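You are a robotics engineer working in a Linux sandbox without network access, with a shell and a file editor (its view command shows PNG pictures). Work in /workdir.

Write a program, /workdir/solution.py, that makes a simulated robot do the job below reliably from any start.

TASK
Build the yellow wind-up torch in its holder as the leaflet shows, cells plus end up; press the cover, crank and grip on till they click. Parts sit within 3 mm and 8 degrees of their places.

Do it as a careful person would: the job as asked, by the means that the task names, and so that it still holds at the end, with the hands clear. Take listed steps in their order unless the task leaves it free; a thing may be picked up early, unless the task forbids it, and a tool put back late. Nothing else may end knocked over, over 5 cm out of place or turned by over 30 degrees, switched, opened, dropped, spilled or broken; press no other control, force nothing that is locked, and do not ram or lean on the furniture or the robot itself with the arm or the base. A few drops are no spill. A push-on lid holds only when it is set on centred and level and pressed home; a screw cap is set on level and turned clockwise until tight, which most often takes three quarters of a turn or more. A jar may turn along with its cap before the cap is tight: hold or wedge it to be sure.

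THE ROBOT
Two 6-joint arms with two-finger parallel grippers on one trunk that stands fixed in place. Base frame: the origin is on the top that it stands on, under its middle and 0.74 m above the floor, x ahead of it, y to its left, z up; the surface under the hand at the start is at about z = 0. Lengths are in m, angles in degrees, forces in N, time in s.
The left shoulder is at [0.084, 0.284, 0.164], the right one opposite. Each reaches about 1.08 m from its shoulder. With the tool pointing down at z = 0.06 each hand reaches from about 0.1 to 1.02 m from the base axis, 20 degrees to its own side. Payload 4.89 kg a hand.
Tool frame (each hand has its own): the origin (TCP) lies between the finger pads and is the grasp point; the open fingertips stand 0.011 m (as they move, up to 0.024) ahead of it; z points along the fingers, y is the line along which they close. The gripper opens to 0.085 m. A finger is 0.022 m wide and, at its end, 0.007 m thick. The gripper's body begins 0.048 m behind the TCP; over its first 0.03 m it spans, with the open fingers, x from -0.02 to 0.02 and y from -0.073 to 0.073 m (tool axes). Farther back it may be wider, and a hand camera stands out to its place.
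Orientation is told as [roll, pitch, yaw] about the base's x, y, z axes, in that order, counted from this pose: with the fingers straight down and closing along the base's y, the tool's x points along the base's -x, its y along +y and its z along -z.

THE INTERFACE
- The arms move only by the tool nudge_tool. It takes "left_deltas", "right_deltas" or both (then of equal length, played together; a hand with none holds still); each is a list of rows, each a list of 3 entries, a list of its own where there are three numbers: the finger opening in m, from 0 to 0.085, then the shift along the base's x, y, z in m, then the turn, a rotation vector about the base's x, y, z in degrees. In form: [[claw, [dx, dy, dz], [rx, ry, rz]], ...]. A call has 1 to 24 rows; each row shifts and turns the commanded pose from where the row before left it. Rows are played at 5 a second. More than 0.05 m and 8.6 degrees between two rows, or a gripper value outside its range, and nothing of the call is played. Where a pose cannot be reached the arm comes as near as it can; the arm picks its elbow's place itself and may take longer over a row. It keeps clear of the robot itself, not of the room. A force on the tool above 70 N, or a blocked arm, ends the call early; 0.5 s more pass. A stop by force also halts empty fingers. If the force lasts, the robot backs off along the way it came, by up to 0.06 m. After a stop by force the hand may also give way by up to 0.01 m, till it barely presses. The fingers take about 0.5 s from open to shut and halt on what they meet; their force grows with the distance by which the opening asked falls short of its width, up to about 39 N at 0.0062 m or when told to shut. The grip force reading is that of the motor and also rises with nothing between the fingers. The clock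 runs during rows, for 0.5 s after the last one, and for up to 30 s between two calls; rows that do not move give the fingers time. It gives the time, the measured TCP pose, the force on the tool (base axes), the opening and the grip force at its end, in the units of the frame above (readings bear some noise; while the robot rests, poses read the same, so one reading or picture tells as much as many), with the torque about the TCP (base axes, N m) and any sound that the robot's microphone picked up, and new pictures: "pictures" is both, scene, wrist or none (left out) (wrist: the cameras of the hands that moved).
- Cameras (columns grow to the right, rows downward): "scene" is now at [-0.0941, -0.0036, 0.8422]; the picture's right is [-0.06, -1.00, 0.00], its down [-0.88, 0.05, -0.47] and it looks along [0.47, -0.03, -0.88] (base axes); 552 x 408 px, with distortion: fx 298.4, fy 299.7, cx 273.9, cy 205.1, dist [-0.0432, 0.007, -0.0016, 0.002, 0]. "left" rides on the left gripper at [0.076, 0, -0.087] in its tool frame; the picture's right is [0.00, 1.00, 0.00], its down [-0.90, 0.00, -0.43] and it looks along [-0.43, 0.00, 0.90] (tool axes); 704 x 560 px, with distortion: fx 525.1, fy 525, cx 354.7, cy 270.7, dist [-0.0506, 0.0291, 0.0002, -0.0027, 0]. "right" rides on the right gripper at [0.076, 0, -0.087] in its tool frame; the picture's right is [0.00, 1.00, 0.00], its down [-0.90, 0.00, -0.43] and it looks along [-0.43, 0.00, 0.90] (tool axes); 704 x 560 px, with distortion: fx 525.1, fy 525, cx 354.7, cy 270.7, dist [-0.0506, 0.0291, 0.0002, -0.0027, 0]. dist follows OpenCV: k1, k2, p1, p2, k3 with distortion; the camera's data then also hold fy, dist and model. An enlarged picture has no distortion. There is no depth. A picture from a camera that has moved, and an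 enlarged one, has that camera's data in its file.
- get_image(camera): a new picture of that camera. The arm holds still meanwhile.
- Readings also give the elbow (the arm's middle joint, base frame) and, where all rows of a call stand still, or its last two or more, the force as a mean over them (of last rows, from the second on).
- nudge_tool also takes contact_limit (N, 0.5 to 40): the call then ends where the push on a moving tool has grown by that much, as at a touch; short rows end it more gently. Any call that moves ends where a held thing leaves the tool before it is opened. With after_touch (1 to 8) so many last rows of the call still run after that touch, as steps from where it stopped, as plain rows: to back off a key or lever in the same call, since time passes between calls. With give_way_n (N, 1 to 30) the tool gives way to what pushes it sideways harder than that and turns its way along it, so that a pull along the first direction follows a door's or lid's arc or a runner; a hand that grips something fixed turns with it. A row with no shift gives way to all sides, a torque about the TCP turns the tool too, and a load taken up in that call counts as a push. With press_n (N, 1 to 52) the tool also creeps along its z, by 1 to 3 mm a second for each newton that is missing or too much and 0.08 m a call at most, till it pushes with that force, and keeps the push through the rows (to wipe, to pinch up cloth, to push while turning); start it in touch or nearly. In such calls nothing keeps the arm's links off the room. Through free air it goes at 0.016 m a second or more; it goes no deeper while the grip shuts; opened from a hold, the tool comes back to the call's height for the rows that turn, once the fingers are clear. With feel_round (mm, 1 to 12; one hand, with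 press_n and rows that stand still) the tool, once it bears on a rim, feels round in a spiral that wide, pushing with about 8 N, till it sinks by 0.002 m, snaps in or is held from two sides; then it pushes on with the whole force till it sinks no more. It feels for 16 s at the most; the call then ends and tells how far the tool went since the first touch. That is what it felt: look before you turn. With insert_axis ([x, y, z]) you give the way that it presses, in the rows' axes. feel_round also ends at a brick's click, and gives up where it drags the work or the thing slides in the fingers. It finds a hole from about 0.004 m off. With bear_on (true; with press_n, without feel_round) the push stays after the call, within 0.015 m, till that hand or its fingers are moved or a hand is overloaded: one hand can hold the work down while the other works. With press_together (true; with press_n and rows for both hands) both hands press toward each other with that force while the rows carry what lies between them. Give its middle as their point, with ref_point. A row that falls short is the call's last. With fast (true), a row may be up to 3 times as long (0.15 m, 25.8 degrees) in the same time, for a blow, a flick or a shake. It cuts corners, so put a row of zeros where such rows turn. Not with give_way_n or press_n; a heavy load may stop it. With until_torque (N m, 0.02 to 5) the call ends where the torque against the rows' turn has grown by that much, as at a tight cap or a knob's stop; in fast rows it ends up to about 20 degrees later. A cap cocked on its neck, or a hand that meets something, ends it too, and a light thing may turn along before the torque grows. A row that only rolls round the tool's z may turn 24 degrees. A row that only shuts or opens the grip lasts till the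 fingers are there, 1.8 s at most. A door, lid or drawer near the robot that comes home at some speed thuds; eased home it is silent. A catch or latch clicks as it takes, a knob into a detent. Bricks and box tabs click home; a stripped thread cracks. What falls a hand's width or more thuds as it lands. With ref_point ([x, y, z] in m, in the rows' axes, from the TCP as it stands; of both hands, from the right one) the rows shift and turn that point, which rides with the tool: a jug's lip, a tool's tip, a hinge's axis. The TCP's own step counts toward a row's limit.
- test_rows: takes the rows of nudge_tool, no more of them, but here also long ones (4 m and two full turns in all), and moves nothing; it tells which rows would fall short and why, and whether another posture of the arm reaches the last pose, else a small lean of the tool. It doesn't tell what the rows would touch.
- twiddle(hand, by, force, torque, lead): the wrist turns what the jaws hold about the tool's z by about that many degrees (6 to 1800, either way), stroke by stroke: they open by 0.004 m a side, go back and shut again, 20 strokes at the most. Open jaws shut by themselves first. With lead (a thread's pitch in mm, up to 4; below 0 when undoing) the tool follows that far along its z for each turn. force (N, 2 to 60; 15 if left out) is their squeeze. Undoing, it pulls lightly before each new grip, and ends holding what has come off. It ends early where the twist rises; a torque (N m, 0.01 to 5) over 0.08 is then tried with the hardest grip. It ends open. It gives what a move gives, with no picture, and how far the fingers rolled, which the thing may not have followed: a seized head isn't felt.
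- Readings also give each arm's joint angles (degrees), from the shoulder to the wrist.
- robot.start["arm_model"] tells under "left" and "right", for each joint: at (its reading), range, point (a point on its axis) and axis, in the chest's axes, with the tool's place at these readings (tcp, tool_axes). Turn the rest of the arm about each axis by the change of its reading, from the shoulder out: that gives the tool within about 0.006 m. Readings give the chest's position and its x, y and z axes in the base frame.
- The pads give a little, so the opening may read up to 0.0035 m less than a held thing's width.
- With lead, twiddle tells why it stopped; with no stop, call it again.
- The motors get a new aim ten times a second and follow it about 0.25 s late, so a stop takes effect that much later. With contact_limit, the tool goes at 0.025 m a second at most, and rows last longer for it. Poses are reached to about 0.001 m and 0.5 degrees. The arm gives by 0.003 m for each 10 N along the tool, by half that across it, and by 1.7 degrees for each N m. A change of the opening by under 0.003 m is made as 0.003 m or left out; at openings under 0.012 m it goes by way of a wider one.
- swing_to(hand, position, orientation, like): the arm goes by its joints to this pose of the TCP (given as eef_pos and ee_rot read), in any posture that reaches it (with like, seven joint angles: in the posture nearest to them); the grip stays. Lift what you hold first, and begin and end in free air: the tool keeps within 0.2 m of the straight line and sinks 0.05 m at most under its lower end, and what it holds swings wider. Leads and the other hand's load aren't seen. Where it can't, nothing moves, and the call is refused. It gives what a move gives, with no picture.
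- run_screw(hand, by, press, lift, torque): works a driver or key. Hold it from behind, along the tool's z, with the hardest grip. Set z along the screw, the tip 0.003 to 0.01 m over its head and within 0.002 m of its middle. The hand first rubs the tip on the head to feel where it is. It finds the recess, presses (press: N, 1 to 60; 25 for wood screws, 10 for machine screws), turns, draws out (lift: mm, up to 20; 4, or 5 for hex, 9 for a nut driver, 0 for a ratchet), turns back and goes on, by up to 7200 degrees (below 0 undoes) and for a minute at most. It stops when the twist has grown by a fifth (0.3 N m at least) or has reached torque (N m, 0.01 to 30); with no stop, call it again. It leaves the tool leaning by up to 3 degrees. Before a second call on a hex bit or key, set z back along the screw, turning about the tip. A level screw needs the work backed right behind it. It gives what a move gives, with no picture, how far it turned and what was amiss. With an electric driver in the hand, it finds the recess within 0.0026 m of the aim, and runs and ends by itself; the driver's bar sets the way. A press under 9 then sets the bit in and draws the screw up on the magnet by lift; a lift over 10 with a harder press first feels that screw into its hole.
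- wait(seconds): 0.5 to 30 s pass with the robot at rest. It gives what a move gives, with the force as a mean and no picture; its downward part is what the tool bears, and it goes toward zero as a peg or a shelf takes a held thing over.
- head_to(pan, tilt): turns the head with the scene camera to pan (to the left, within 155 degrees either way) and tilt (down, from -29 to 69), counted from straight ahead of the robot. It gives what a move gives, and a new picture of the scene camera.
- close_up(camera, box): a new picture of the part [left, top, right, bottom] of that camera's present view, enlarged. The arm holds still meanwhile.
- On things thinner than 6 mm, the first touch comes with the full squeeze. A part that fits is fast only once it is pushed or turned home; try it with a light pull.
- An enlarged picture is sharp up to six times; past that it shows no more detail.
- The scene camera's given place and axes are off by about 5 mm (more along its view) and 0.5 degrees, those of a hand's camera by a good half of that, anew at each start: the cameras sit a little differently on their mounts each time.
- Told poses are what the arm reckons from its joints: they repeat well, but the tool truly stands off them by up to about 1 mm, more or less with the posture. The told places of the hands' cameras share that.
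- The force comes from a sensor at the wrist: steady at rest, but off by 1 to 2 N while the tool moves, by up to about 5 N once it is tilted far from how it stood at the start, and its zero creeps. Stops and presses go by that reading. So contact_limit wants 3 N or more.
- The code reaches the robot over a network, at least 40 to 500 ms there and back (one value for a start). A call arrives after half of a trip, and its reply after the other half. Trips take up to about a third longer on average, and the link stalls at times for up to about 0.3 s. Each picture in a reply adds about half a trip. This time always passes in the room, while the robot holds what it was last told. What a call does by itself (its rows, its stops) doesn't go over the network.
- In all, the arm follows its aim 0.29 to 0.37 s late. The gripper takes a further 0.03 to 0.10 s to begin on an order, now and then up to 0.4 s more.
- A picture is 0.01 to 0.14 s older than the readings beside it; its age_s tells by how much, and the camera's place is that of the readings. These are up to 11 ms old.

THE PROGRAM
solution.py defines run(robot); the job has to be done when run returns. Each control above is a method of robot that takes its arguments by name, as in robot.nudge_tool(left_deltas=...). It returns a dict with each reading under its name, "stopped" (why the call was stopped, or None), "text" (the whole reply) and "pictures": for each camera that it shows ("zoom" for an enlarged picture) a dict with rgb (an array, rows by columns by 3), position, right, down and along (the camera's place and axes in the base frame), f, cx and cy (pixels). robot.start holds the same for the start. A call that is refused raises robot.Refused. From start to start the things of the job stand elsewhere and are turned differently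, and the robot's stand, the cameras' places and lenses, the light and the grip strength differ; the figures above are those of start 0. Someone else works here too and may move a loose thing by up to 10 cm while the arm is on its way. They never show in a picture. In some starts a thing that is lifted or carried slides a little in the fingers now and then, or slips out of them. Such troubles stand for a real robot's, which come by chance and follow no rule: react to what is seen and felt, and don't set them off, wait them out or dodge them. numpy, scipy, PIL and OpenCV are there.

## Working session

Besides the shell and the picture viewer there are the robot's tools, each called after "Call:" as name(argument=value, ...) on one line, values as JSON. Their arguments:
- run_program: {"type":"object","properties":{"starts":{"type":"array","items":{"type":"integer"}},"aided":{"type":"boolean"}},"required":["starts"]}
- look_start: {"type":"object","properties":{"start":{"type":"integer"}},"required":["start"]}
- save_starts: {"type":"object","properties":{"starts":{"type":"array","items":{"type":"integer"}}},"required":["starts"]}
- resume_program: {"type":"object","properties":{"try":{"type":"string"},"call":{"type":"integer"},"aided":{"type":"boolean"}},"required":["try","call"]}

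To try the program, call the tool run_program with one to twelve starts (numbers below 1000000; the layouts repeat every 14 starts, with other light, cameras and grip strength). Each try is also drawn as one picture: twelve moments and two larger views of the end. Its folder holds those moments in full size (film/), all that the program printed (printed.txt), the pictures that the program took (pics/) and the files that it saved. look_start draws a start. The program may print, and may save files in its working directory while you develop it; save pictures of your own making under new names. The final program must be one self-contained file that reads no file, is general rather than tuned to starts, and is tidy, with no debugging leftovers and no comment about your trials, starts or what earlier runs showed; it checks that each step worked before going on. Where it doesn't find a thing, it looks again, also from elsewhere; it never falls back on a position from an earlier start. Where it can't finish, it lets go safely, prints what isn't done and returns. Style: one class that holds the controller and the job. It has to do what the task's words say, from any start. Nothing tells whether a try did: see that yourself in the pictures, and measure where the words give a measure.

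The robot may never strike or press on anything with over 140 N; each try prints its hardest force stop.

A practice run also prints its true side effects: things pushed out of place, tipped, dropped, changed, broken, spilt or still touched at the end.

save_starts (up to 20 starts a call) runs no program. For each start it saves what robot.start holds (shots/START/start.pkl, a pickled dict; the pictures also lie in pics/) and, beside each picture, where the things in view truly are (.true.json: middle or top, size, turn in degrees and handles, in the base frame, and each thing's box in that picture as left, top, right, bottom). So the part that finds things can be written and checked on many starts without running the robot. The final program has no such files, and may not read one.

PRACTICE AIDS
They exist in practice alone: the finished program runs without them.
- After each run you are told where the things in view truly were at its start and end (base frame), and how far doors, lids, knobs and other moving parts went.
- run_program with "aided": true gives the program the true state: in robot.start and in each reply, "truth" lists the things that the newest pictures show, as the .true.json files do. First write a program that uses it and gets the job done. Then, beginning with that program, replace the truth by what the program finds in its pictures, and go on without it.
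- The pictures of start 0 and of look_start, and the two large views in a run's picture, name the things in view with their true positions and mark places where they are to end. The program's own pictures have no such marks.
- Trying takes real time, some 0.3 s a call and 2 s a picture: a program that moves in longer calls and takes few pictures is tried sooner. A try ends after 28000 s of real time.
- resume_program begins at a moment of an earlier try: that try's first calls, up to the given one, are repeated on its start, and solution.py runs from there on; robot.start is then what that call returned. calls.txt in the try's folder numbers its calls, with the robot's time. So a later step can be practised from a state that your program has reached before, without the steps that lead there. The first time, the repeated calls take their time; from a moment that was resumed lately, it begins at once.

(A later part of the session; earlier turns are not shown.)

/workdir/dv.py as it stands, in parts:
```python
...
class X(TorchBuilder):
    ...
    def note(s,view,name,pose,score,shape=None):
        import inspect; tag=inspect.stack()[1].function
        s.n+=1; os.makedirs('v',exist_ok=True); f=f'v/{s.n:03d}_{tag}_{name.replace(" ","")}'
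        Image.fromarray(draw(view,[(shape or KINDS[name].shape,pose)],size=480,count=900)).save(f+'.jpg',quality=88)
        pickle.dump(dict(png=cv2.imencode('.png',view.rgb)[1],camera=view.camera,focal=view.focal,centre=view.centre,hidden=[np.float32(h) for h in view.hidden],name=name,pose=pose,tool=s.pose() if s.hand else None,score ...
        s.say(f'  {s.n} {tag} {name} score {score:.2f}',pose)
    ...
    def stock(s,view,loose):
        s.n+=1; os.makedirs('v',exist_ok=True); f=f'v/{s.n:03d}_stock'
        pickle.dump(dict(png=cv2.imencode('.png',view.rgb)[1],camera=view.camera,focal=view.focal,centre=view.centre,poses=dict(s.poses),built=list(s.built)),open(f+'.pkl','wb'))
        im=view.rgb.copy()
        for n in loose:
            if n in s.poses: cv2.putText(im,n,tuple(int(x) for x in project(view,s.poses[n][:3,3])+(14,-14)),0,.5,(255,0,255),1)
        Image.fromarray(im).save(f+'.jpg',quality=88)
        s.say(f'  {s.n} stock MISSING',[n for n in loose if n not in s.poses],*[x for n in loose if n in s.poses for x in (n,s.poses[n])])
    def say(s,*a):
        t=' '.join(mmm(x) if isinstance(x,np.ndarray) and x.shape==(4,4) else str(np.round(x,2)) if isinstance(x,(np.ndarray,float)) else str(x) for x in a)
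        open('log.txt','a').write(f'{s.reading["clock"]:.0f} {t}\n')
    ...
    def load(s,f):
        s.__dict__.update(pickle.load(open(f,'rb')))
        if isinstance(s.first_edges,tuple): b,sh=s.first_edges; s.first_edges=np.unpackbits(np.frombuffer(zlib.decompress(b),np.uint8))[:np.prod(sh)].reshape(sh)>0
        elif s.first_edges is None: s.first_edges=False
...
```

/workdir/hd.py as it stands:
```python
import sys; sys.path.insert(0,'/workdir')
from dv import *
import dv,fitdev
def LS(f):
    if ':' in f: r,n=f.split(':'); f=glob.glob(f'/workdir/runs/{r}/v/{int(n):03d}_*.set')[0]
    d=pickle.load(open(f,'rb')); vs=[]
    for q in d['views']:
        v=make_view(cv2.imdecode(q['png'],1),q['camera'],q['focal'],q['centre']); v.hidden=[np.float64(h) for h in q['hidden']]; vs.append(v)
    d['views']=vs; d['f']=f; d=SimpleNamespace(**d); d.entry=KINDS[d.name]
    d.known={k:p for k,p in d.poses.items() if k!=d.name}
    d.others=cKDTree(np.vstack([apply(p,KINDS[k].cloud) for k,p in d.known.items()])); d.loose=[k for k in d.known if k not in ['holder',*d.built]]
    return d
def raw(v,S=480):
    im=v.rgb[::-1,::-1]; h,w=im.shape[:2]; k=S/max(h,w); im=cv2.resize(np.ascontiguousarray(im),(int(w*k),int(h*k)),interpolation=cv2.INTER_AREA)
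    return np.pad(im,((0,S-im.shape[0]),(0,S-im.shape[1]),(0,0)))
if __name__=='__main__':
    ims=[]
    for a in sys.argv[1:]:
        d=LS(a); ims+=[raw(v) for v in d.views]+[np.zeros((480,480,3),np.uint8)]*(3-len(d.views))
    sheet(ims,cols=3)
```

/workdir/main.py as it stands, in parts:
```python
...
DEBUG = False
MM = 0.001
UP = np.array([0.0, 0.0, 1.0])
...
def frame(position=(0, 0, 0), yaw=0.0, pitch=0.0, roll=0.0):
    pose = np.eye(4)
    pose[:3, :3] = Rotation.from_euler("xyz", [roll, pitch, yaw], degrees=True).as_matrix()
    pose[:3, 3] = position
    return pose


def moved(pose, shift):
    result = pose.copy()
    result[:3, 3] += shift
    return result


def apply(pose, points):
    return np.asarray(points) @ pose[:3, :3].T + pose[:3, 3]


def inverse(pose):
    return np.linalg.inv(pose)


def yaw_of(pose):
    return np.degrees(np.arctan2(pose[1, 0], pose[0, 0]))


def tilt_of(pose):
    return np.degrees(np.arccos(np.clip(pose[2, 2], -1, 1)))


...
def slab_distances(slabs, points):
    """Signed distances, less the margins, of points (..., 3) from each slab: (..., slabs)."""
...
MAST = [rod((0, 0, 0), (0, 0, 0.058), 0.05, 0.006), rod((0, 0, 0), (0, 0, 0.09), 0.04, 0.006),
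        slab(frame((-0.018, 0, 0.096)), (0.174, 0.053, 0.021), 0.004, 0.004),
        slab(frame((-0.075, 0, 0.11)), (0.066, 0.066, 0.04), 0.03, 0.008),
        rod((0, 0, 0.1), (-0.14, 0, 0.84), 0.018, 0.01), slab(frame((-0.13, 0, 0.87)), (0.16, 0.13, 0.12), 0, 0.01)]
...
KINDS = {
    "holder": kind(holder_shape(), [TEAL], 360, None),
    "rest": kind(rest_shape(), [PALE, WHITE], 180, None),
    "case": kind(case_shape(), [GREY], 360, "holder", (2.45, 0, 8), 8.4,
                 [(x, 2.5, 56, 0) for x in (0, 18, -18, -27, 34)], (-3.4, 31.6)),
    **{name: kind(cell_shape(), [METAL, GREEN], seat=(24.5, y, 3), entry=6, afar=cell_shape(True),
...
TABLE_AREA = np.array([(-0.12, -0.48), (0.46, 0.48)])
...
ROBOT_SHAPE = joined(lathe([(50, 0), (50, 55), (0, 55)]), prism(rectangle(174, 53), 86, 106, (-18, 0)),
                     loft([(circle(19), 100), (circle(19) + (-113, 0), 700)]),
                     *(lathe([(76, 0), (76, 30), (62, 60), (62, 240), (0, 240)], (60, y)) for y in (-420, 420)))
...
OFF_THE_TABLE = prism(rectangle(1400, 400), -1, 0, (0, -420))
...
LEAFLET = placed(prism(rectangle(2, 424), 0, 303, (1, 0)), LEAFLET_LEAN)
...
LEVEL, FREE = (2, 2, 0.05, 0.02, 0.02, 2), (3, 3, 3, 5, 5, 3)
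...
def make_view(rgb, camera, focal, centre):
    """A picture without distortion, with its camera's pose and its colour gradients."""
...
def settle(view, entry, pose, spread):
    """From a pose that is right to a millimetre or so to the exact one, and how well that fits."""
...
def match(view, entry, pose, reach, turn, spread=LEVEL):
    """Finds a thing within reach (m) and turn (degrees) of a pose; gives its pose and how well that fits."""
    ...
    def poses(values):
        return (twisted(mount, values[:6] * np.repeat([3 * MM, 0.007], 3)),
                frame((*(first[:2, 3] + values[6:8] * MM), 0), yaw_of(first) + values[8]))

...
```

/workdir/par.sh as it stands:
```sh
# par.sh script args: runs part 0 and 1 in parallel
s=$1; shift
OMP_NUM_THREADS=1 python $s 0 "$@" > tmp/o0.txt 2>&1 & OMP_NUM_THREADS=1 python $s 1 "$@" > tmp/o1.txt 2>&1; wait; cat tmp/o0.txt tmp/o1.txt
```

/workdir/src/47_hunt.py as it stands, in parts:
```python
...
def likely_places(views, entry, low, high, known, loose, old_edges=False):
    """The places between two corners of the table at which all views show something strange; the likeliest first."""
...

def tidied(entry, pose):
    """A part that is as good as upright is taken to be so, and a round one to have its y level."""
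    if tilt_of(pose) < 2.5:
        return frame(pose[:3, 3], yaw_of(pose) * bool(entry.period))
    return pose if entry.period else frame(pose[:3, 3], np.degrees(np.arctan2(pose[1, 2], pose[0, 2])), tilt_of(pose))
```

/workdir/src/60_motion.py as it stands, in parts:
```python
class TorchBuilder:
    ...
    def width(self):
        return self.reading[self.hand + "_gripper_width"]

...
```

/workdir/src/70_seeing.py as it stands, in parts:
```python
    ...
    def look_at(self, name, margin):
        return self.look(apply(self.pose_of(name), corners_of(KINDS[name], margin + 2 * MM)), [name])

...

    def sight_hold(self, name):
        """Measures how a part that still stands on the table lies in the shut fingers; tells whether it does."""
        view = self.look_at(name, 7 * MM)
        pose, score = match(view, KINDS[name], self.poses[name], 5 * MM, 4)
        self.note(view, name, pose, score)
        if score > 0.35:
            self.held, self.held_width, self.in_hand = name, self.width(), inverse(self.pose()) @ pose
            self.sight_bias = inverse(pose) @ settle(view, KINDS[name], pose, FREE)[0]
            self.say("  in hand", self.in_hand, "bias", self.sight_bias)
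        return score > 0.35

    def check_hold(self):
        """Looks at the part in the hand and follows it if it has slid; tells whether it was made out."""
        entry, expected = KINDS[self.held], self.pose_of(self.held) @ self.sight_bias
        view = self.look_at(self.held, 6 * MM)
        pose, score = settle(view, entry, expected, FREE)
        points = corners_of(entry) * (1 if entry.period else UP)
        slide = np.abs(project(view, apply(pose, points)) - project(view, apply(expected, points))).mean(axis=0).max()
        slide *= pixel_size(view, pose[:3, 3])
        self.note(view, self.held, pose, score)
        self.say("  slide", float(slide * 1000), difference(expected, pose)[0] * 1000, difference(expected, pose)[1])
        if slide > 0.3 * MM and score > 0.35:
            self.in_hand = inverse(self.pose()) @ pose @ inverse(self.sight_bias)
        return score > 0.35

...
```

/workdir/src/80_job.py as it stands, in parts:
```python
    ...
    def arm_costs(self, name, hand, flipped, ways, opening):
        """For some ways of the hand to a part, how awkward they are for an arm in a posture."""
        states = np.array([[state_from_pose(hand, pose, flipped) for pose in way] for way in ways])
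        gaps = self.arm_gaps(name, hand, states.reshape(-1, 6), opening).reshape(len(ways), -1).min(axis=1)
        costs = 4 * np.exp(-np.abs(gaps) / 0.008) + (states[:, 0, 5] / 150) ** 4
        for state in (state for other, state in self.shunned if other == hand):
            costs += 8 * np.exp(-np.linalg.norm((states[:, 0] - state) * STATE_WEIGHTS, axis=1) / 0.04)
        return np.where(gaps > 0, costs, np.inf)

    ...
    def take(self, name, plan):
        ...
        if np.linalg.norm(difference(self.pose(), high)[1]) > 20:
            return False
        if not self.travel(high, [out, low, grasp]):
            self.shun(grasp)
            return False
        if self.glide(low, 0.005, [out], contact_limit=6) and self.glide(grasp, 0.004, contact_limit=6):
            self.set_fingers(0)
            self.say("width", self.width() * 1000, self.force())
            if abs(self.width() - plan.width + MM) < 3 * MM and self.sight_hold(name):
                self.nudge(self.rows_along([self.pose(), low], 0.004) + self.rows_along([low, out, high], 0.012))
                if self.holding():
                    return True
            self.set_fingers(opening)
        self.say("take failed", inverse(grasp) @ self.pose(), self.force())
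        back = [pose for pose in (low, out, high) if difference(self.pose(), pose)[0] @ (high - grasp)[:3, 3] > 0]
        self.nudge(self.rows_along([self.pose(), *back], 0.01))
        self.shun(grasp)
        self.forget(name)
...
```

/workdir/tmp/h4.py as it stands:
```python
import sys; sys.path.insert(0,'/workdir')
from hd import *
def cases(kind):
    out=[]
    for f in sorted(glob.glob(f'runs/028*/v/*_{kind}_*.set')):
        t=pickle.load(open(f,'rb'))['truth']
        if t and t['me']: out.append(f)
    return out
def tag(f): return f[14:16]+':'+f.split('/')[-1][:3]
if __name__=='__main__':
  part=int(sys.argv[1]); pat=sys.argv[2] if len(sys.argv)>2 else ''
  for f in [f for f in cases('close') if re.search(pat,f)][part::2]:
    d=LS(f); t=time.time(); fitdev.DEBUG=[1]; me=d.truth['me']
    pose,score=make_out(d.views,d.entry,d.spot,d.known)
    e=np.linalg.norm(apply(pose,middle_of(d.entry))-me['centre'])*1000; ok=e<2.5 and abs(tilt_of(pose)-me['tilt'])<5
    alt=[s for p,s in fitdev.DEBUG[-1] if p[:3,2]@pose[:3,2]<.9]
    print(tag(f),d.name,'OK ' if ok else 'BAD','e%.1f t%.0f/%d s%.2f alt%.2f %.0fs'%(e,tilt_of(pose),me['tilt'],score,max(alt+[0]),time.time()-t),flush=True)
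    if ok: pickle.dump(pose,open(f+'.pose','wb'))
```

View /workdir/tmp/m.png

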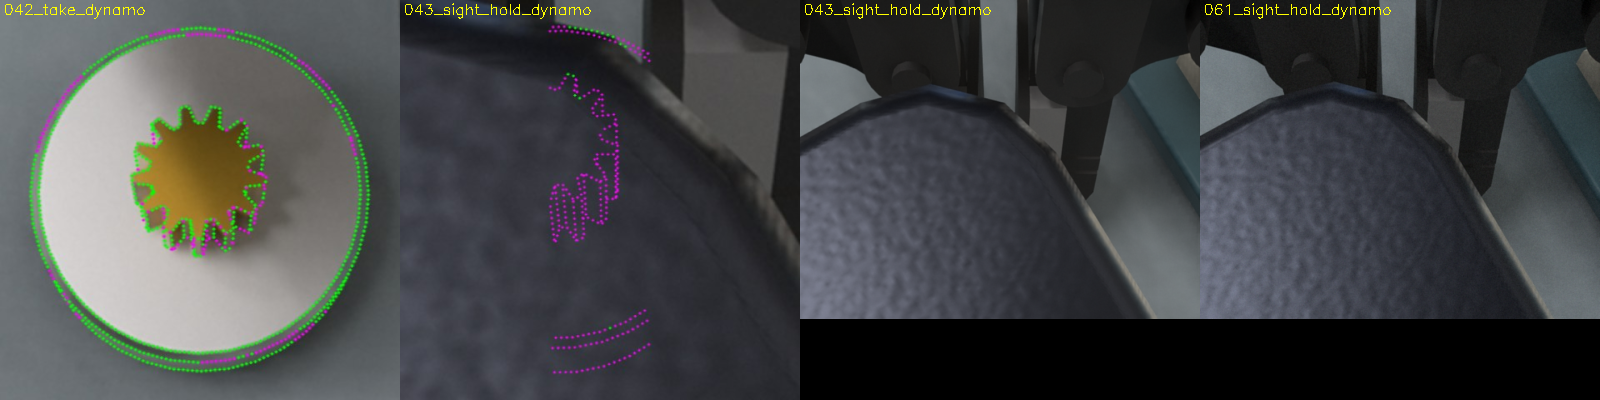

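```bash
cd /workdir && python - <<'E'
def sub(f,a,b):
    s=open(f).read(); assert s.count(a)==1,(f,a,s.count(a)); open(f,'w').write(s.replace(a,b))
def cut(f,a,b,new):
    s=open(f).read(); i=s.index(a); j=s.index(b,i); open(f,'w').write(s[:i]+new+s[j:])
s=open('src/47_hunt.py').read(); s=s[:s.index('def tidied')]+'''def tidied(entry, pose):
    """A part that is as good as upright or on the table is taken to be so, and a round one to have its y level."""
    if tilt_of(pose) < 2.5:
        pose = frame(pose[:3, 3], yaw_of(pose) * bool(entry.period))
    elif not entry.period:
        pose = frame(pose[:3, 3], np.degrees(np.arctan2(pose[1, 2], pose[0, 2])), tilt_of(pose))
    lowest = apply(pose, entry.cloud)[:, 2].min()
    return moved(pose, -lowest * UP) if lowest < 1.2 * MM else pose
'''
open('src/47_hunt.py','w').write(s)
f='src/80_job.py'
sub(f,'''        costs = 4 * np.exp(-np.abs(gaps) / 0.008) + (states[:, 0, 5] / 150) ** 4
''','''        sight = np.linspace(0, self.mounts[hand][:3, 3], 12)
        blind = slab_distances(MAST, np.array([[apply(pose, sight) for pose in way] for way in ways])).min(axis=(1, 2, 3)) < 0
        costs = 4 * np.exp(-np.abs(gaps) / 0.008) + (states[:, 0, 5] / 150) ** 4 + 6 * blind
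''')
sub(f,'''            if abs(self.width() - plan.width + MM) < 3 * MM and self.sight_hold(name):
''','''            if abs(self.width() - plan.width + MM) < 3 * MM:
                self.sight_hold(name)
''')
cut('src/70_seeing.py','    def sight_hold','    def check_hold','''    def sight_hold(self, name):
        """Measures how a part that has not yet been lifted lies in the shut fingers."""
        view = self.look_at(name, 7 * MM)
        pose, score = match(view, KINDS[name], self.poses[name], 5 * MM, 4)
        self.note(view, name, pose, score)
        if score > 0.35:
            self.sight_bias = inverse(pose) @ settle(view, KINDS[name], pose, FREE)[0]
        else:
            pose, self.sight_bias = self.poses[name], np.eye(4)
        self.held, self.held_width, self.in_hand = name, self.width(), inverse(self.pose()) @ pose
        self.say("  in hand", self.in_hand, "bias", self.sight_bias)

''')
E
sh build.sh; cp tmp/drop_sol.py solution.py; cat tmp/t6.py
cat > tmp/t9.py <<'E'
import sys; sys.path.insert(0,'/workdir')
from hd import *
def LO(f):
    d=pickle.load(open(f,'rb')); v=make_view(cv2.imdecode(d['png'],1),d['camera'],d['focal'],d['centre']); return v,d
v,d=LO(glob.glob('runs/030_start72/v/*stock.pkl')[0]); st=pickle.load(open('runs/030_start72/state_case.pkl','rb')); H=d['poses']['holder']
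v.hidden=[np.concatenate([ROBOT_SHAPE.triangles,apply(H@st['leaflet'],LEAFLET.triangles),apply(H,OFF_THE_TABLE.triangles)])]+[apply(p,KINDS[n].rough.triangles) for n,p in d['poses'].items()]
known={k:p for k,p in d['poses'].items() if k!='cell 1'}; t=time.time(); fitdev.DEBUG=[1]
print(likely_places([v],KINDS['cell 1'],*TABLE_AREA,known,[k for k in known if k!='holder']),time.time()-t,fitdev.DEBUG[-1])
import resource; print(resource.getrusage(0).ru_maxrss/1000)
E
python tmp/t9.py
```

```text
import sys; sys.path.insert(0,'/workdir')
from dv import *
def mk(k,upto):
    b=X(SimpleNamespace(start=pickle.load(open(f'shots/{k}/start.pkl','rb')))); b.poses=layout(k); b.leaflet=leaf(k); b.reading=dict(b.reading)
    for name in STEPS:
        if name==upto: break
        b.poses[name]=b.seats(name)[0]; b.built.append(name)
    return b
def d(p): return f"{p.arm[0][0]}{'B' if p.arm[1] else ''} c{p.cost:.1f} w{p.width*1000:.0f} g{mmm(p.grasp)} flat={p.flat} "+('' if p.seating else '>'+(mmm(p.goal) if p.goal is not None else 'RESCUE'))
if __name__=='__main__':
  for a in sys.argv[1:]:
    k,name=a.split(':'); b=mk(int(k),name); print(a,mmm(b.poses[name]))
    for f in (b.upright_plans,b.rescue_plans):
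        t=time.time(); o=sorted(f(name),key=lambda p:p.cost); print(' ',f.__name__,len(o),round(time.time()-t,1))
        for p in o[:4]: print('   ',d(p))
[array([0.273, 0.135, 0.01 ]), array([0.459, 0.312, 0.01 ]), array([-0.036,  0.426,  0.01 ]), array([0.282, 0.192, 0.007])] 2.0610263347625732 [(array([0.273, 0.135, 0.01 ]), np.float32(0.09531227)), (array([0.459, 0.312, 0.01 ]), np.float32(0.05509008)), (array([-0.036,  0.426,  0.01 ]), np.float32(0.046284627)), (array([0.282, 0.192, 0.007]), np.float32(0.04385367)), (array([0.261, 0.189, 0.004]), np.float32(0.04371695)), (array([0.255, 0.186, 0.019]), np.float32(0.043696377))]
365.376
```

Call:
run_program(starts=[70,71,73,74,75,76,77,78,79,80,81,82], aided=true)

```text
start 70: the program ran to its end; ended at 171 s after 78 calls; force stops 0; side effects: none; picture: runs/031_start70/film.png
truly, at the start (base frame, m): bottom case middle [0.267, 0.268, 0.016], turned -87.0 degrees; dynamo middle [0.151, 0.136, 0.01], turned -91.0 degrees; white gear middle [0.198, 0.127, 0.006], turned -83.0 degrees; blue gear middle [0.053, 0.172, 0.006], turned -63.0 degrees; switch board middle [0.004, -0.151, 0.018], turned -74.0 degrees; triple reflector middle [0.197, -0.217, 0.013], turned -111.0 degrees; flat lens middle [0.015, -0.189, 0.018], turned -74.0 degrees; top cover middle [0.267, -0.309, 0.014], turned -87.0 degrees; crank grip middle [0.069, -0.202, 0.008], turned -87.0 degrees; gear carton middle [0.53, 0.44, 0.065], turned -87.0 degrees; leaflet middle [0.427, 0.084, 0.133], turned -88.0 degrees; dynamo carton middle [0.54, -0.41, 0.05], turned -94.0 degrees
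truly, at the end (base frame, m): bottom case middle [0.225, 0.069, 0.024], turned -80.0 degrees; short cell middle [0.087, 0.081, 0.009], turned -103.0 degrees; short cell middle [0.247, 0.132, 0.009], turned -30.0 degrees; dynamo middle [0.151, 0.136, 0.01], turned -91.0 degrees; white gear middle [0.196, 0.127, 0.006], turned -83.0 degrees; blue gear middle [0.053, 0.172, 0.006], turned -63.0 degrees; red gear middle [0.157, 0.295, 0.013], turned -104.0 degrees; switch board middle [0.004, -0.151, 0.018], turned -74.0 degrees; push button middle [0.132, -0.159, 0.009], turned -124.0 degrees; triple reflector middle [0.197, -0.217, 0.013], turned -111.0 degrees; flat lens middle [0.015, -0.189, 0.018], turned -74.0 degrees; top cover middle [0.267, -0.309, 0.014], turned -87.0 degrees; crank arm middle [0.075, -0.316, 0.008], turned -15.0 degrees; crank grip middle [0.069, -0.202, 0.008], turned -87.0 degrees
truly, parts that move: sample box inner wall turns from 90 (shut) to 0 (open) degrees: 0 at the start, 0 to 0 on the way, 0 at the end; sample box wall top turns from 90 (shut) to 0 (open) degrees: -0 at the start, -0 to -0 on the way, -0 at the end; sample box right front ear turns from 90 (shut) to 0 (open) degrees: -0 at the start, -0 to -0 on the way, -0 at the end
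Stopped: no arm can get at the case.
Not fitted: case, cell 1, cell 2, cell 3, dynamo, white gear, blue gear, red gear, board, button, lens, reflector, cover, crank, grip.

start 71: the program ran to its end; ended at 1473 s after 938 calls; force stops 0; side effects: none; picture: runs/031_start71/film.png
truly, at the start (base frame, m): bottom case middle [0.281, 0.231, 0.016], turned -86.0 degrees; short cell middle [0.169, 0.136, 0.009], turned -5.0 degrees; dynamo middle [0.07, 0.092, 0.01], turned -114.0 degrees; white gear middle [0.012, 0.142, 0.006], turned -120.0 degrees; blue gear middle [0.108, 0.167, 0.006], turned -85.0 degrees; switch board middle [0.045, -0.101, 0.018], turned -122.0 degrees; triple reflector middle [0.11, -0.221, 0.013], turned -100.0 degrees; flat lens middle [0.023, -0.135, 0.018], turned -122.0 degrees; top cover middle [0.231, -0.256, 0.014], turned -88.0 degrees; gear carton middle [0.53, 0.44, 0.065], turned -87.0 degrees; leaflet middle [0.428, 0.041, 0.133], turned -90.0 degrees; dynamo carton middle [0.54, -0.41, 0.05], turned -94.0 degrees
truly, at the end (base frame, m): bottom case middle [0.165, -0.012, 0.024], turned -90.0 degrees; short cell middle [0.165, -0.037, 0.02], turned -122.0 degrees; switch board middle [0.165, -0.052, 0.025], turned -90.0 degrees; push button middle [0.165, -0.052, 0.042], turned -80.0 degrees; top cover middle [0.165, -0.012, 0.033], turned -90.0 degrees; crank arm middle [0.17, -0.024, 0.054], turned -89.0 degrees; crank grip middle [0.17, -0.04, 0.061], turned 56.0 degrees
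truly, parts that move: sample box inner wall turns from 90 (shut) to 0 (open) degrees: 0 at the start, 0 to 0 on the way, 0 at the end; sample box wall top turns from 90 (shut) to 0 (open) degrees: -0 at the start, -0 to -0 on the way, -0 at the end
The torch is built.

start 73: the program ran to its end; ended at 2423 s after 1315 calls; force stops 0; side effects: none; picture: runs/031_start73/film.png
truly, at the start (base frame, m): bottom case middle [0.26, 0.19, 0.016], turned -92.0 degrees; dynamo middle [0.122, 0.164, 0.01], turned -79.0 degrees; white gear middle [0.184, 0.193, 0.006], turned -60.0 degrees; blue gear middle [0.024, 0.161, 0.006], turned -100.0 degrees; switch board middle [0.007, -0.143, 0.018], turned -76.0 degrees; triple reflector middle [0.061, -0.088, 0.013], turned -119.0 degrees; flat lens middle [0.017, -0.182, 0.018], turned -76.0 degrees; top cover middle [0.255, -0.257, 0.014], turned -116.0 degrees; crank arm middle [-0.014, -0.247, 0.008], turned -24.0 degrees; leaflet middle [0.477, -0.001, 0.133], turned -80.0 degrees; gear carton middle [0.53, 0.44, 0.065], turned -87.0 degrees; dynamo carton middle [0.54, -0.41, 0.05], turned -94.0 degrees; adapter middle [0.253, 0.566, 0.011], turned 4.0 degrees
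truly, at the end (base frame, m): bottom case middle [0.165, -0.012, 0.024], turned -90.0 degrees; short cell middle [0.149, -0.037, 0.02], turned -62.0 degrees; short cell middle [0.165, -0.036, 0.02], turned -152.0 degrees; short cell middle [0.181, -0.036, 0.02], turned 72.0 degrees; dynamo middle [0.157, 0.042, 0.021], turned -39.0 degrees; white gear middle [0.172, 0.03, 0.028], turned 22.0 degrees; blue gear middle [0.16, 0.012, 0.032], turned 151.0 degrees; red gear middle [0.17, -0.009, 0.043], turned -125.0 degrees; switch board middle [0.165, -0.052, 0.025], turned -90.0 degrees; push button middle [0.166, -0.052, 0.042], turned 122.0 degrees; triple reflector middle [0.165, -0.066, 0.024], turned -90.0 degrees; flat lens middle [0.165, -0.078, 0.025], turned -90.0 degrees; top cover middle [0.303, -0.019, 0.014], turned 10.0 degrees; crank arm middle [-0.014, -0.247, 0.008], turned -24.0 degrees; crank grip middle [0.158, -0.185, 0.008], turned -127.0 degrees
truly, parts that move: sample box inner wall turns from 90 (shut) to 0 (open) degrees: 0 at the start, 0 to 0 on the way, 0 at the end; sample box wall top turns from 90 (shut) to 0 (open) degrees: -0 at the start, -0 to -0 on the way, -0 at the end; sample box front wall turns from 90 (shut) to 0 (open) degrees: -0 at the start, -0 to -0 on the way, -0 at the end; sample box right front ear turns from 90 (shut) to 0 (open) degrees: -0 at the start, -0 to -0 on the way, -0 at the end
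Stopped: the cover could not be fitted.
Not fitted: cover, crank, grip.

start 74: the program ran to its end; ended at 344 s after 209 calls; force stops 0; side effects: none; picture: runs/031_start74/film.png
truly, at the start (base frame, m): bottom case middle [0.031, -0.145, 0.016], turned 110.0 degrees; short cell middle [0.173, -0.162, 0.009], turned 53.0 degrees; short cell middle [0.133, -0.164, 0.009], turned 138.0 degrees; short cell middle [0.209, -0.127, 0.009], turned -157.0 degrees; dynamo middle [0.265, -0.029, 0.01], turned 98.0 degrees; white gear middle [0.187, -0.256, 0.006], turned 68.0 degrees; blue gear middle [0.312, -0.001, 0.006], turned 83.0 degrees; red gear middle [0.314, -0.246, 0.013], turned 76.0 degrees; switch board middle [0.306, 0.137, 0.018], turned 104.0 degrees; triple reflector middle [0.233, 0.241, 0.013], turned 71.0 degrees; flat lens middle [0.296, 0.176, 0.018], turned 104.0 degrees; top cover middle [0.043, 0.186, 0.014], turned 84.0 degrees; crank arm middle [0.3, 0.234, 0.008], turned 135.0 degrees; crank grip middle [0.114, 0.213, 0.008], turned 108.0 degrees
truly, at the end (base frame, m): bottom case middle [0.135, 0.012, 0.024], turned 90.0 degrees; short cell middle [0.141, -0.041, 0.018], turned -62.0 degrees; short cell middle [0.133, -0.164, 0.009], turned 138.0 degrees; short cell middle [0.119, 0.036, 0.02], turned 143.0 degrees; dynamo middle [0.265, -0.029, 0.01], turned 98.0 degrees; white gear middle [0.187, -0.256, 0.006], turned 68.0 degrees; blue gear middle [0.312, -0.001, 0.006], turned 83.0 degrees; red gear middle [0.314, -0.246, 0.013], turned 76.0 degrees; switch board middle [0.306, 0.137, 0.018], turned 104.0 degrees; push button middle [0.21, 0.094, 0.009], turned 68.0 degrees; triple reflector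 middle [0.233, 0.241, 0.013], turned 71.0 degrees; flat lens middle [0.296, 0.176, 0.018], turned 104.0 degrees; top cover middle [0.043, 0.186, 0.014], turned 84.0 degrees; crank arm middle [0.3, 0.234, 0.008], turned 135.0 degrees; crank grip middle [0.114, 0.213, 0.008], turned 108.0 degrees
Stopped: no arm can get at the cell 2.
Not fitted: cell 2, cell 3, dynamo, white gear, blue gear, red gear, board, button, lens, reflector, cover, crank, grip.

start 75: the program ran to its end; ended at 1704 s after 883 calls; force stops 0; side effects: none; picture: runs/031_start75/film.png
truly, at the start (base frame, m): bottom case middle [0.26, 0.199, 0.016], turned -99.0 degrees; short cell middle [0.305, 0.064, 0.009], turned -64.0 degrees; short cell middle [0.161, 0.246, 0.009], turned -29.0 degrees; short cell middle [0.152, 0.145, 0.009], turned 40.0 degrees; dynamo middle [0.024, 0.078, 0.01], turned -107.0 degrees; white gear middle [0.072, 0.139, 0.006], turned -65.0 degrees; blue gear middle [0.172, 0.203, 0.006], turned -95.0 degrees; red gear middle [0.015, 0.242, 0.013], turned -58.0 degrees; switch board middle [0.03, -0.084, 0.018], turned -98.0 degrees; triple reflector middle [0.037, -0.191, 0.013], turned -77.0 degrees; flat lens middle [0.025, -0.124, 0.018], turned -98.0 degrees; top cover middle [0.283, -0.169, 0.014], turned -91.0 degrees; crank arm middle [0.17, -0.206, 0.008], turned -22.0 degrees; crank grip middle [0.158, -0.302, 0.008], turned -82.0 degrees; gear carton middle [0.53, 0.44, 0.065], turned -87.0 degrees; leaflet middle [0.443, -0.054, 0.133], turned -87.0 degrees
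truly, at the end (base frame, m): bottom case middle [0.165, -0.012, 0.024], turned -90.0 degrees; push button middle [0.166, -0.052, 0.042], turned 5.0 degrees; top cover middle [0.165, -0.012, 0.033], turned -90.0 degrees; crank arm middle [0.17, -0.024, 0.054], turned -90.0 degrees; crank grip middle [0.17, -0.04, 0.061], turned -72.0 degrees
The torch is built.

start 76: the program ran to its end; ended at 444 s after 205 calls; force stops 0; side effects: none; picture: runs/031_start76/film.png
truly, at the start (base frame, m): bottom case middle [0.273, 0.268, 0.016], turned -99.0 degrees; dynamo middle [0.254, 0.139, 0.01], turned -56.0 degrees; white gear middle [0.023, 0.111, 0.006], turned -52.0 degrees; blue gear middle [0.098, 0.135, 0.006], turned -101.0 degrees; red gear middle [0.087, 0.275, 0.013], turned -73.0 degrees; switch board middle [-0.014, -0.147, 0.018], turned -91.0 degrees; triple reflector middle [0.193, -0.217, 0.013], turned -104.0 degrees; flat lens middle [-0.014, -0.187, 0.018], turned -91.0 degrees; top cover middle [0.276, -0.2, 0.014], turned -94.0 degrees; leaflet middle [0.464, -0.052, 0.133], turned -98.0 degrees; gear carton middle [0.53, 0.44, 0.065], turned -87.0 degrees; dynamo carton middle [0.54, -0.41, 0.05], turned -94.0 degrees
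truly, at the end (base frame, m): bottom case middle [0.165, -0.013, 0.024], turned -90.0 degrees; short cell middle [0.149, -0.037, 0.02], turned -71.0 degrees; short cell middle [0.155, 0.021, 0.02], turned 126.0 degrees; short cell middle [0.182, -0.037, 0.02], turned 32.0 degrees; dynamo middle [0.254, 0.139, 0.01], turned -56.0 degrees; white gear middle [0.023, 0.111, 0.006], turned -52.0 degrees; blue gear middle [0.098, 0.135, 0.006], turned -101.0 degrees; red gear middle [0.087, 0.275, 0.013], turned -73.0 degrees; switch board middle [-0.014, -0.147, 0.018], turned -91.0 degrees; push button middle [0.263, -0.026, 0.009], turned -56.0 degrees; triple reflector middle [0.193, -0.217, 0.013], turned -104.0 degrees; flat lens middle [-0.014, -0.187, 0.018], turned -91.0 degrees; top cover middle [0.276, -0.2, 0.014], turned -94.0 degrees; crank arm middle [0.022, -0.288, 0.008], turned -20.0 degrees; crank grip middle [0.214, -0.305, 0.008], turned -84.0 degrees
truly, parts that move: sample box inner wall turns from 90 (shut) to 0 (open) degrees: 0 at the start, 0 to 0 on the way, 0 at the end; sample box wall top turns from 90 (shut) to 0 (open) degrees: -0 at the start, -0 to -0 on the way, -0 at the end; sample box right front ear turns from 90 (shut) to 0 (open) degrees: -0 at the start, -0 to -0 on the way, -0 at the end
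Stopped: no arm can get at the cell 3.
Not fitted: cell 3, dynamo, white gear, blue gear, red gear, board, button, lens, reflector, cover, crank, grip.

start 77: the program ran to its end; ended at 3264 s after 1808 calls; force stops 0; side effects: none; picture: runs/031_start77/film.png
truly, at the start (base frame, m): bottom case middle [0.028, -0.251, 0.016], turned 78.0 degrees; dynamo middle [0.24, -0.035, 0.01], turned 78.0 degrees; white gear middle [0.169, -0.23, 0.006], turned 120.0 degrees; blue gear middle [0.301, -0.083, 0.006], turned 120.0 degrees; red gear middle [0.258, -0.264, 0.013], turned 109.0 degrees; switch board middle [0.254, 0.055, 0.018], turned 55.0 degrees; triple reflector middle [0.186, 0.199, 0.013], turned 90.0 degrees; flat lens middle [0.277, 0.088, 0.018], turned 55.0 degrees; top cover middle [0.034, 0.147, 0.014], turned 70.0 degrees; crank arm middle [0.137, 0.25, 0.008], turned 172.0 degrees; slotted rest middle [0.266, 0.071, 0.005], turned 55.0 degrees
truly, at the end (base frame, m): bottom case middle [0.135, 0.013, 0.024], turned 90.0 degrees; short cell middle [0.134, 0.037, 0.02], turned 151.0 degrees; short cell middle [0.118, 0.037, 0.02], turned 65.0 degrees; short cell middle [0.151, 0.037, 0.02], turned -16.0 degrees; dynamo middle [0.143, -0.041, 0.021], turned 158.0 degrees; white gear middle [0.128, -0.029, 0.028], turned -74.0 degrees; blue gear middle [0.14, -0.011, 0.032], turned 151.0 degrees; red gear middle [0.131, 0.009, 0.043], turned -131.0 degrees; switch board middle [0.135, 0.052, 0.025], turned 90.0 degrees; push button middle [0.135, 0.053, 0.042], turned 58.0 degrees; triple reflector middle [0.291, -0.02, 0.013], turned -60.0 degrees; flat lens middle [0.135, 0.078, 0.021], turned 90.0 degrees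; top cover middle [0.034, 0.147, 0.014], turned 70.0 degrees; crank arm middle [0.137, 0.25, 0.008], turned 172.0 degrees
truly, parts that move: sample box inner wall turns from 90 (shut) to 0 (open) degrees: 0 at the start, 0 to 0 on the way, 0 at the end; sample box wall top turns from 90 (shut) to 0 (open) degrees: -0 at the start, -0 to -0 on the way, -0 at the end; sample box left front ear turns from 90 (shut) to 0 (open) degrees: -0 at the start, -0 to -0 on the way, -0 at the end
Stopped: the reflector could not be fitted.
Not fitted: reflector, cover, crank, grip.

start 78: the program ran to its end; ended at 1416 s after 933 calls; force stops 0; side effects: none; picture: runs/031_start78/film.png
truly, at the start (base frame, m): bottom case middle [0.293, 0.26, 0.016], turned -123.0 degrees; short cell middle [0.172, 0.226, 0.009], turned 24.0 degrees; dynamo middle [0.233, 0.145, 0.01], turned -102.0 degrees; white gear middle [-0.004, 0.203, 0.006], turned -101.0 degrees; blue gear middle [0.116, 0.146, 0.006], turned -59.0 degrees; switch board middle [0.007, -0.094, 0.018], turned -109.0 degrees; triple reflector middle [0.261, -0.089, 0.013], turned -82.0 degrees; flat lens middle [-0.006, -0.132, 0.018], turned -109.0 degrees; top cover middle [0.302, -0.205, 0.014], turned -70.0 degrees; crank arm middle [0.116, -0.308, 0.008], turned 1.0 degrees; crank grip middle [0.108, -0.21, 0.008], turned -93.0 degrees; leaflet middle [0.483, -0.071, 0.133], turned -91.0 degrees; gear carton middle [0.53, 0.44, 0.065], turned -87.0 degrees; dynamo carton middle [0.54, -0.41, 0.05], turned -94.0 degrees
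truly, at the end (base frame, m): bottom case middle [0.165, -0.013, 0.024], turned -90.0 degrees; push button middle [0.166, -0.053, 0.042], turned -109.0 degrees; top cover middle [0.165, -0.013, 0.033], turned -90.0 degrees; crank arm middle [0.171, -0.024, 0.054], turned -83.0 degrees; crank grip middle [0.173, -0.04, 0.061], turned -113.0 degrees
truly, parts that move: sample box inner wall turns from 90 (shut) to 0 (open) degrees: 0 at the start, 0 to 0 on the way, 0 at the end; sample box wall top turns from 90 (shut) to 0 (open) degrees: -0 at the start, -0 to -0 on the way, -0 at the end; sample box front wall turns from 90 (shut) to 0 (open) degrees: -0 at the start, -0 to -0 on the way, -0 at the end
The torch is built.

start 79: the program ran to its end; ended at 1944 s after 940 calls; force stops 0; side effects: none; picture: runs/031_start79/film.png
truly, at the start (base frame, m): bottom case middle [0.299, 0.208, 0.016], turned -93.0 degrees; dynamo middle [0.241, 0.1, 0.01], turned -50.0 degrees; white gear middle [0.226, 0.221, 0.006], turned -95.0 degrees; blue gear middle [0.049, 0.077, 0.006], turned -69.0 degrees; red gear middle [0.02, 0.245, 0.013], turned -93.0 degrees; switch board middle [0.013, -0.11, 0.018], turned -88.0 degrees; triple reflector middle [0.174, -0.167, 0.013], turned -91.0 degrees; flat lens middle [0.014, -0.15, 0.018], turned -88.0 degrees; top cover middle [0.24, -0.285, 0.014], turned -85.0 degrees; crank arm middle [0.103, -0.192, 0.008], turned 6.0 degrees; gear carton middle [0.53, 0.44, 0.065], turned -87.0 degrees; leaflet middle [0.474, 0.011, 0.133], turned -97.0 degrees; dynamo carton middle [0.54, -0.41, 0.05], turned -94.0 degrees
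truly, at the end (base frame, m): bottom case middle [0.165, -0.012, 0.024], turned -90.0 degrees; short cell middle [0.181, -0.037, 0.02], turned -155.0 degrees; short cell middle [0.149, -0.037, 0.02], turned -151.0 degrees; short cell middle [0.165, -0.037, 0.02], turned 107.0 degrees; dynamo middle [0.158, 0.043, 0.021], turned 30.0 degrees; white gear middle [0.172, 0.03, 0.028], turned -6.0 degrees; blue gear middle [0.16, 0.012, 0.032], turned 177.0 degrees; red gear middle [0.169, -0.01, 0.043], turned -23.0 degrees; switch board middle [0.165, -0.052, 0.025], turned -90.0 degrees; push button middle [0.166, -0.052, 0.042], turned 77.0 degrees; triple reflector middle [0.165, -0.066, 0.024], turned -90.0 degrees; flat lens middle [0.165, -0.078, 0.025], turned -90.0 degrees; top cover middle [0.124, -0.028, 0.031], turned -107.0 degrees; crank arm middle [0.103, -0.192, 0.008], turned 6.0 degrees; crank grip middle [0.049, -0.248, 0.008], turned -99.0 degrees
truly, parts that move: sample box inner wall turns from 90 (shut) to 0 (open) degrees: 0 at the start, 0 to 0 on the way, 0 at the end
Stopped: no arm can get at the cover.
Not fitted: cover, crank, grip.

start 80: the program ran to its end; ended at 2073 s after 1239 calls; force stops 0; side effects: none; picture: runs/031_start80/film.png
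truly, at the start (base frame, m): bottom case middle [0.308, 0.109, 0.016], turned -55.0 degrees; short cell middle [0.19, 0.142, 0.009], turned -53.0 degrees; short cell middle [0.176, 0.206, 0.009], turned -54.0 degrees; short cell middle [0.096, 0.164, 0.009], turned 3.0 degrees; dynamo middle [0.047, 0.086, 0.01], turned -73.0 degrees; white gear middle [0.151, 0.258, 0.006], turned -89.0 degrees; blue gear middle [0.143, 0.155, 0.006], turned -74.0 degrees; red gear middle [-0.015, 0.16, 0.013], turned -74.0 degrees; switch board middle [0.044, -0.175, 0.018], turned -122.0 degrees; triple reflector middle [0.152, -0.26, 0.013], turned -94.0 degrees; flat lens middle [0.023, -0.209, 0.018], turned -122.0 degrees; top cover middle [0.291, -0.179, 0.014], turned -89.0 degrees; crank arm middle [-0.002, -0.268, 0.008], turned -17.0 degrees; crank grip middle [0.281, -0.285, 0.008], turned -70.0 degrees; leaflet middle [0.509, 0.019, 0.133], turned -92.0 degrees; gear carton middle [0.53, 0.44, 0.065], turned -87.0 degrees
truly, at the end (base frame, m): bottom case middle [0.165, -0.013, 0.024], turned -90.0 degrees; short cell middle [0.148, -0.037, 0.02], turned -32.0 degrees; short cell middle [0.181, -0.038, 0.02], turned -52.0 degrees; short cell middle [0.165, -0.038, 0.02], turned -167.0 degrees; dynamo middle [0.157, 0.042, 0.021], turned 16.0 degrees; white gear middle [0.171, 0.029, 0.028], turned -19.0 degrees; blue gear middle [0.16, 0.012, 0.032], turned -73.0 degrees; red gear middle [0.169, -0.01, 0.043], turned -44.0 degrees; switch board middle [0.267, -0.002, 0.004], turned -150.0 degrees; push button middle [0.066, -0.037, 0.009], turned -89.0 degrees; triple reflector middle [0.152, -0.26, 0.013], turned -94.0 degrees; flat lens middle [0.023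, -0.209, 0.018], turned -122.0 degrees; top cover middle [0.291, -0.179, 0.014], turned -89.0 degrees; crank arm middle [-0.002, -0.268, 0.008], turned -17.0 degrees; crank grip middle [0.281, -0.285, 0.008], turned -70.0 degrees
truly, parts that move: sample box inner wall turns from 90 (shut) to 0 (open) degrees: 0 at the start, 0 to 0 on the way, 0 at the end
Stopped: the board could not be fitted.
Not fitted: board, button, lens, reflector, cover, crank, grip.

start 81: the program did not end by itself; ended at 50 s after 40 calls; force stops 0; side effects: none; picture: runs/031_start81/film.png
truly, at the start (base frame, m): bottom case middle [0.277, 0.244, 0.016], turned -76.0 degrees; short cell middle [0.219, 0.118, 0.009], turned -106.0 degrees; short cell middle [0.183, 0.164, 0.009], turned -67.0 degrees; dynamo middle [0.121, 0.139, 0.01], turned -100.0 degrees; white gear middle [0.05, 0.244, 0.006], turned -95.0 degrees; blue gear middle [0.061, 0.139, 0.006], turned -96.0 degrees; red gear middle [-0.002, 0.231, 0.013], turned -91.0 degrees; switch board middle [0.026, -0.108, 0.018], turned -96.0 degrees; triple reflector middle [0.154, -0.22, 0.013], turned -115.0 degrees; flat lens middle [0.022, -0.148, 0.018], turned -96.0 degrees; top cover middle [0.298, -0.195, 0.014], turned -91.0 degrees; crank grip middle [0.162, -0.323, 0.008], turned -91.0 degrees; leaflet middle [0.447, -0.002, 0.133], turned -92.0 degrees; gear carton middle [0.53, 0.44, 0.065], turned -87.0 degrees; dynamo carton middle [0.54, -0.41, 0.05], turned -94.0 degrees
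truly, at the end (base frame, m): bottom case middle [0.277, 0.244, 0.016], turned -76.0 degrees; short cell middle [0.219, 0.118, 0.009], turned -106.0 degrees; short cell middle [0.183, 0.164, 0.009], turned -67.0 degrees; short cell middle [0.12, 0.267, 0.009], turned 19.0 degrees; dynamo middle [0.121, 0.139, 0.01], turned -100.0 degrees; white gear middle [0.05, 0.244, 0.006], turned -95.0 degrees; blue gear middle [0.061, 0.139, 0.006], turned -96.0 degrees; red gear middle [-0.002, 0.231, 0.013], turned -91.0 degrees; switch board middle [0.026, -0.108, 0.018], turned -96.0 degrees; triple reflector middle [0.154, -0.22, 0.013], turned -115.0 degrees; flat lens middle [0.022, -0.148, 0.018], turned -96.0 degrees; crank arm middle [0.093, -0.316, 0.008], turned -17.0 degrees; crank grip middle [0.162, -0.323, 0.008], turned -91.0 degrees; slotted rest middle [0.024, -0.128, 0.005], turned -96.0 degrees; leaflet middle [0.447, -0.002, 0.133], turned -92.0 degrees

start 82: the program ran to its end; ended at 957 s after 524 calls; force stops 0; side effects: none; picture: runs/031_start82/film.png
truly, at the start (base frame, m): bottom case middle [0.279, 0.145, 0.016], turned -87.0 degrees; dynamo middle [0.067, 0.062, 0.01], turned -123.0 degrees; white gear middle [0.178, 0.189, 0.006], turned -108.0 degrees; blue gear middle [0.0, 0.142, 0.006], turned -73.0 degrees; red gear middle [0.011, 0.268, 0.013], turned -74.0 degrees; switch board middle [0.052, -0.153, 0.018], turned -90.0 degrees; triple reflector middle [0.223, -0.173, 0.013], turned -75.0 degrees; flat lens middle [0.052, -0.193, 0.018], turned -90.0 degrees; top cover middle [0.239, -0.306, 0.014], turned -88.0 degrees; dynamo carton middle [0.54, -0.41, 0.05], turned -94.0 degrees; leaflet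 middle [0.465, -0.028, 0.133], turned -101.0 degrees; gear carton middle [0.53, 0.44, 0.065], turned -87.0 degrees
truly, at the end (base frame, m): bottom case middle [0.165, -0.013, 0.024], turned -90.0 degrees; short cell middle [0.181, -0.038, 0.02], turned -136.0 degrees; short cell middle [0.164, -0.037, 0.02], turned -33.0 degrees; short cell middle [0.149, -0.037, 0.02], turned -79.0 degrees; dynamo middle [0.157, 0.042, 0.021], turned 152.0 degrees; white gear middle [0.171, 0.029, 0.028], turned -29.0 degrees; blue gear middle [0.159, 0.011, 0.032], turned -50.0 degrees; red gear middle [0.169, -0.01, 0.043], turned -4.0 degrees; switch board middle [0.108, -0.036, 0.008], turned -156.0 degrees; push button middle [0.185, -0.214, 0.009], turned -60.0 degrees; triple reflector middle [0.223, -0.173, 0.013], turned -75.0 degrees; flat lens middle [0.052, -0.193, 0.018], turned -90.0 degrees; top cover middle [0.239, -0.306, 0.014], turned -88.0 degrees; crank arm middle [0.086, -0.267, 0.008], turned -32.0 degrees; crank grip middle [0.135, -0.273, 0.008], turned -121.0 degrees
truly, parts that move: sample box inner wall turns from 90 (shut) to 0 (open) degrees: 0 at the start, 0 to 0 on the way, 0 at the end; sample box wall top turns from 90 (shut) to 0 (open) degrees: -0 at the start, -0 to -0 on the way, -0 at the end; sample box front wall turns from 90 (shut) to 0 (open) degrees: -0 at the start, -0 to -0 on the way, -0 at the end; sample box left front ear turns from 90 (shut) to 0 (open) degrees: -0 at the start, -0 to -0 on the way, -0 at the end
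Stopped: no arm can get at the board.
Not fitted: board, button, lens, reflector, cover, crank, grip.
```

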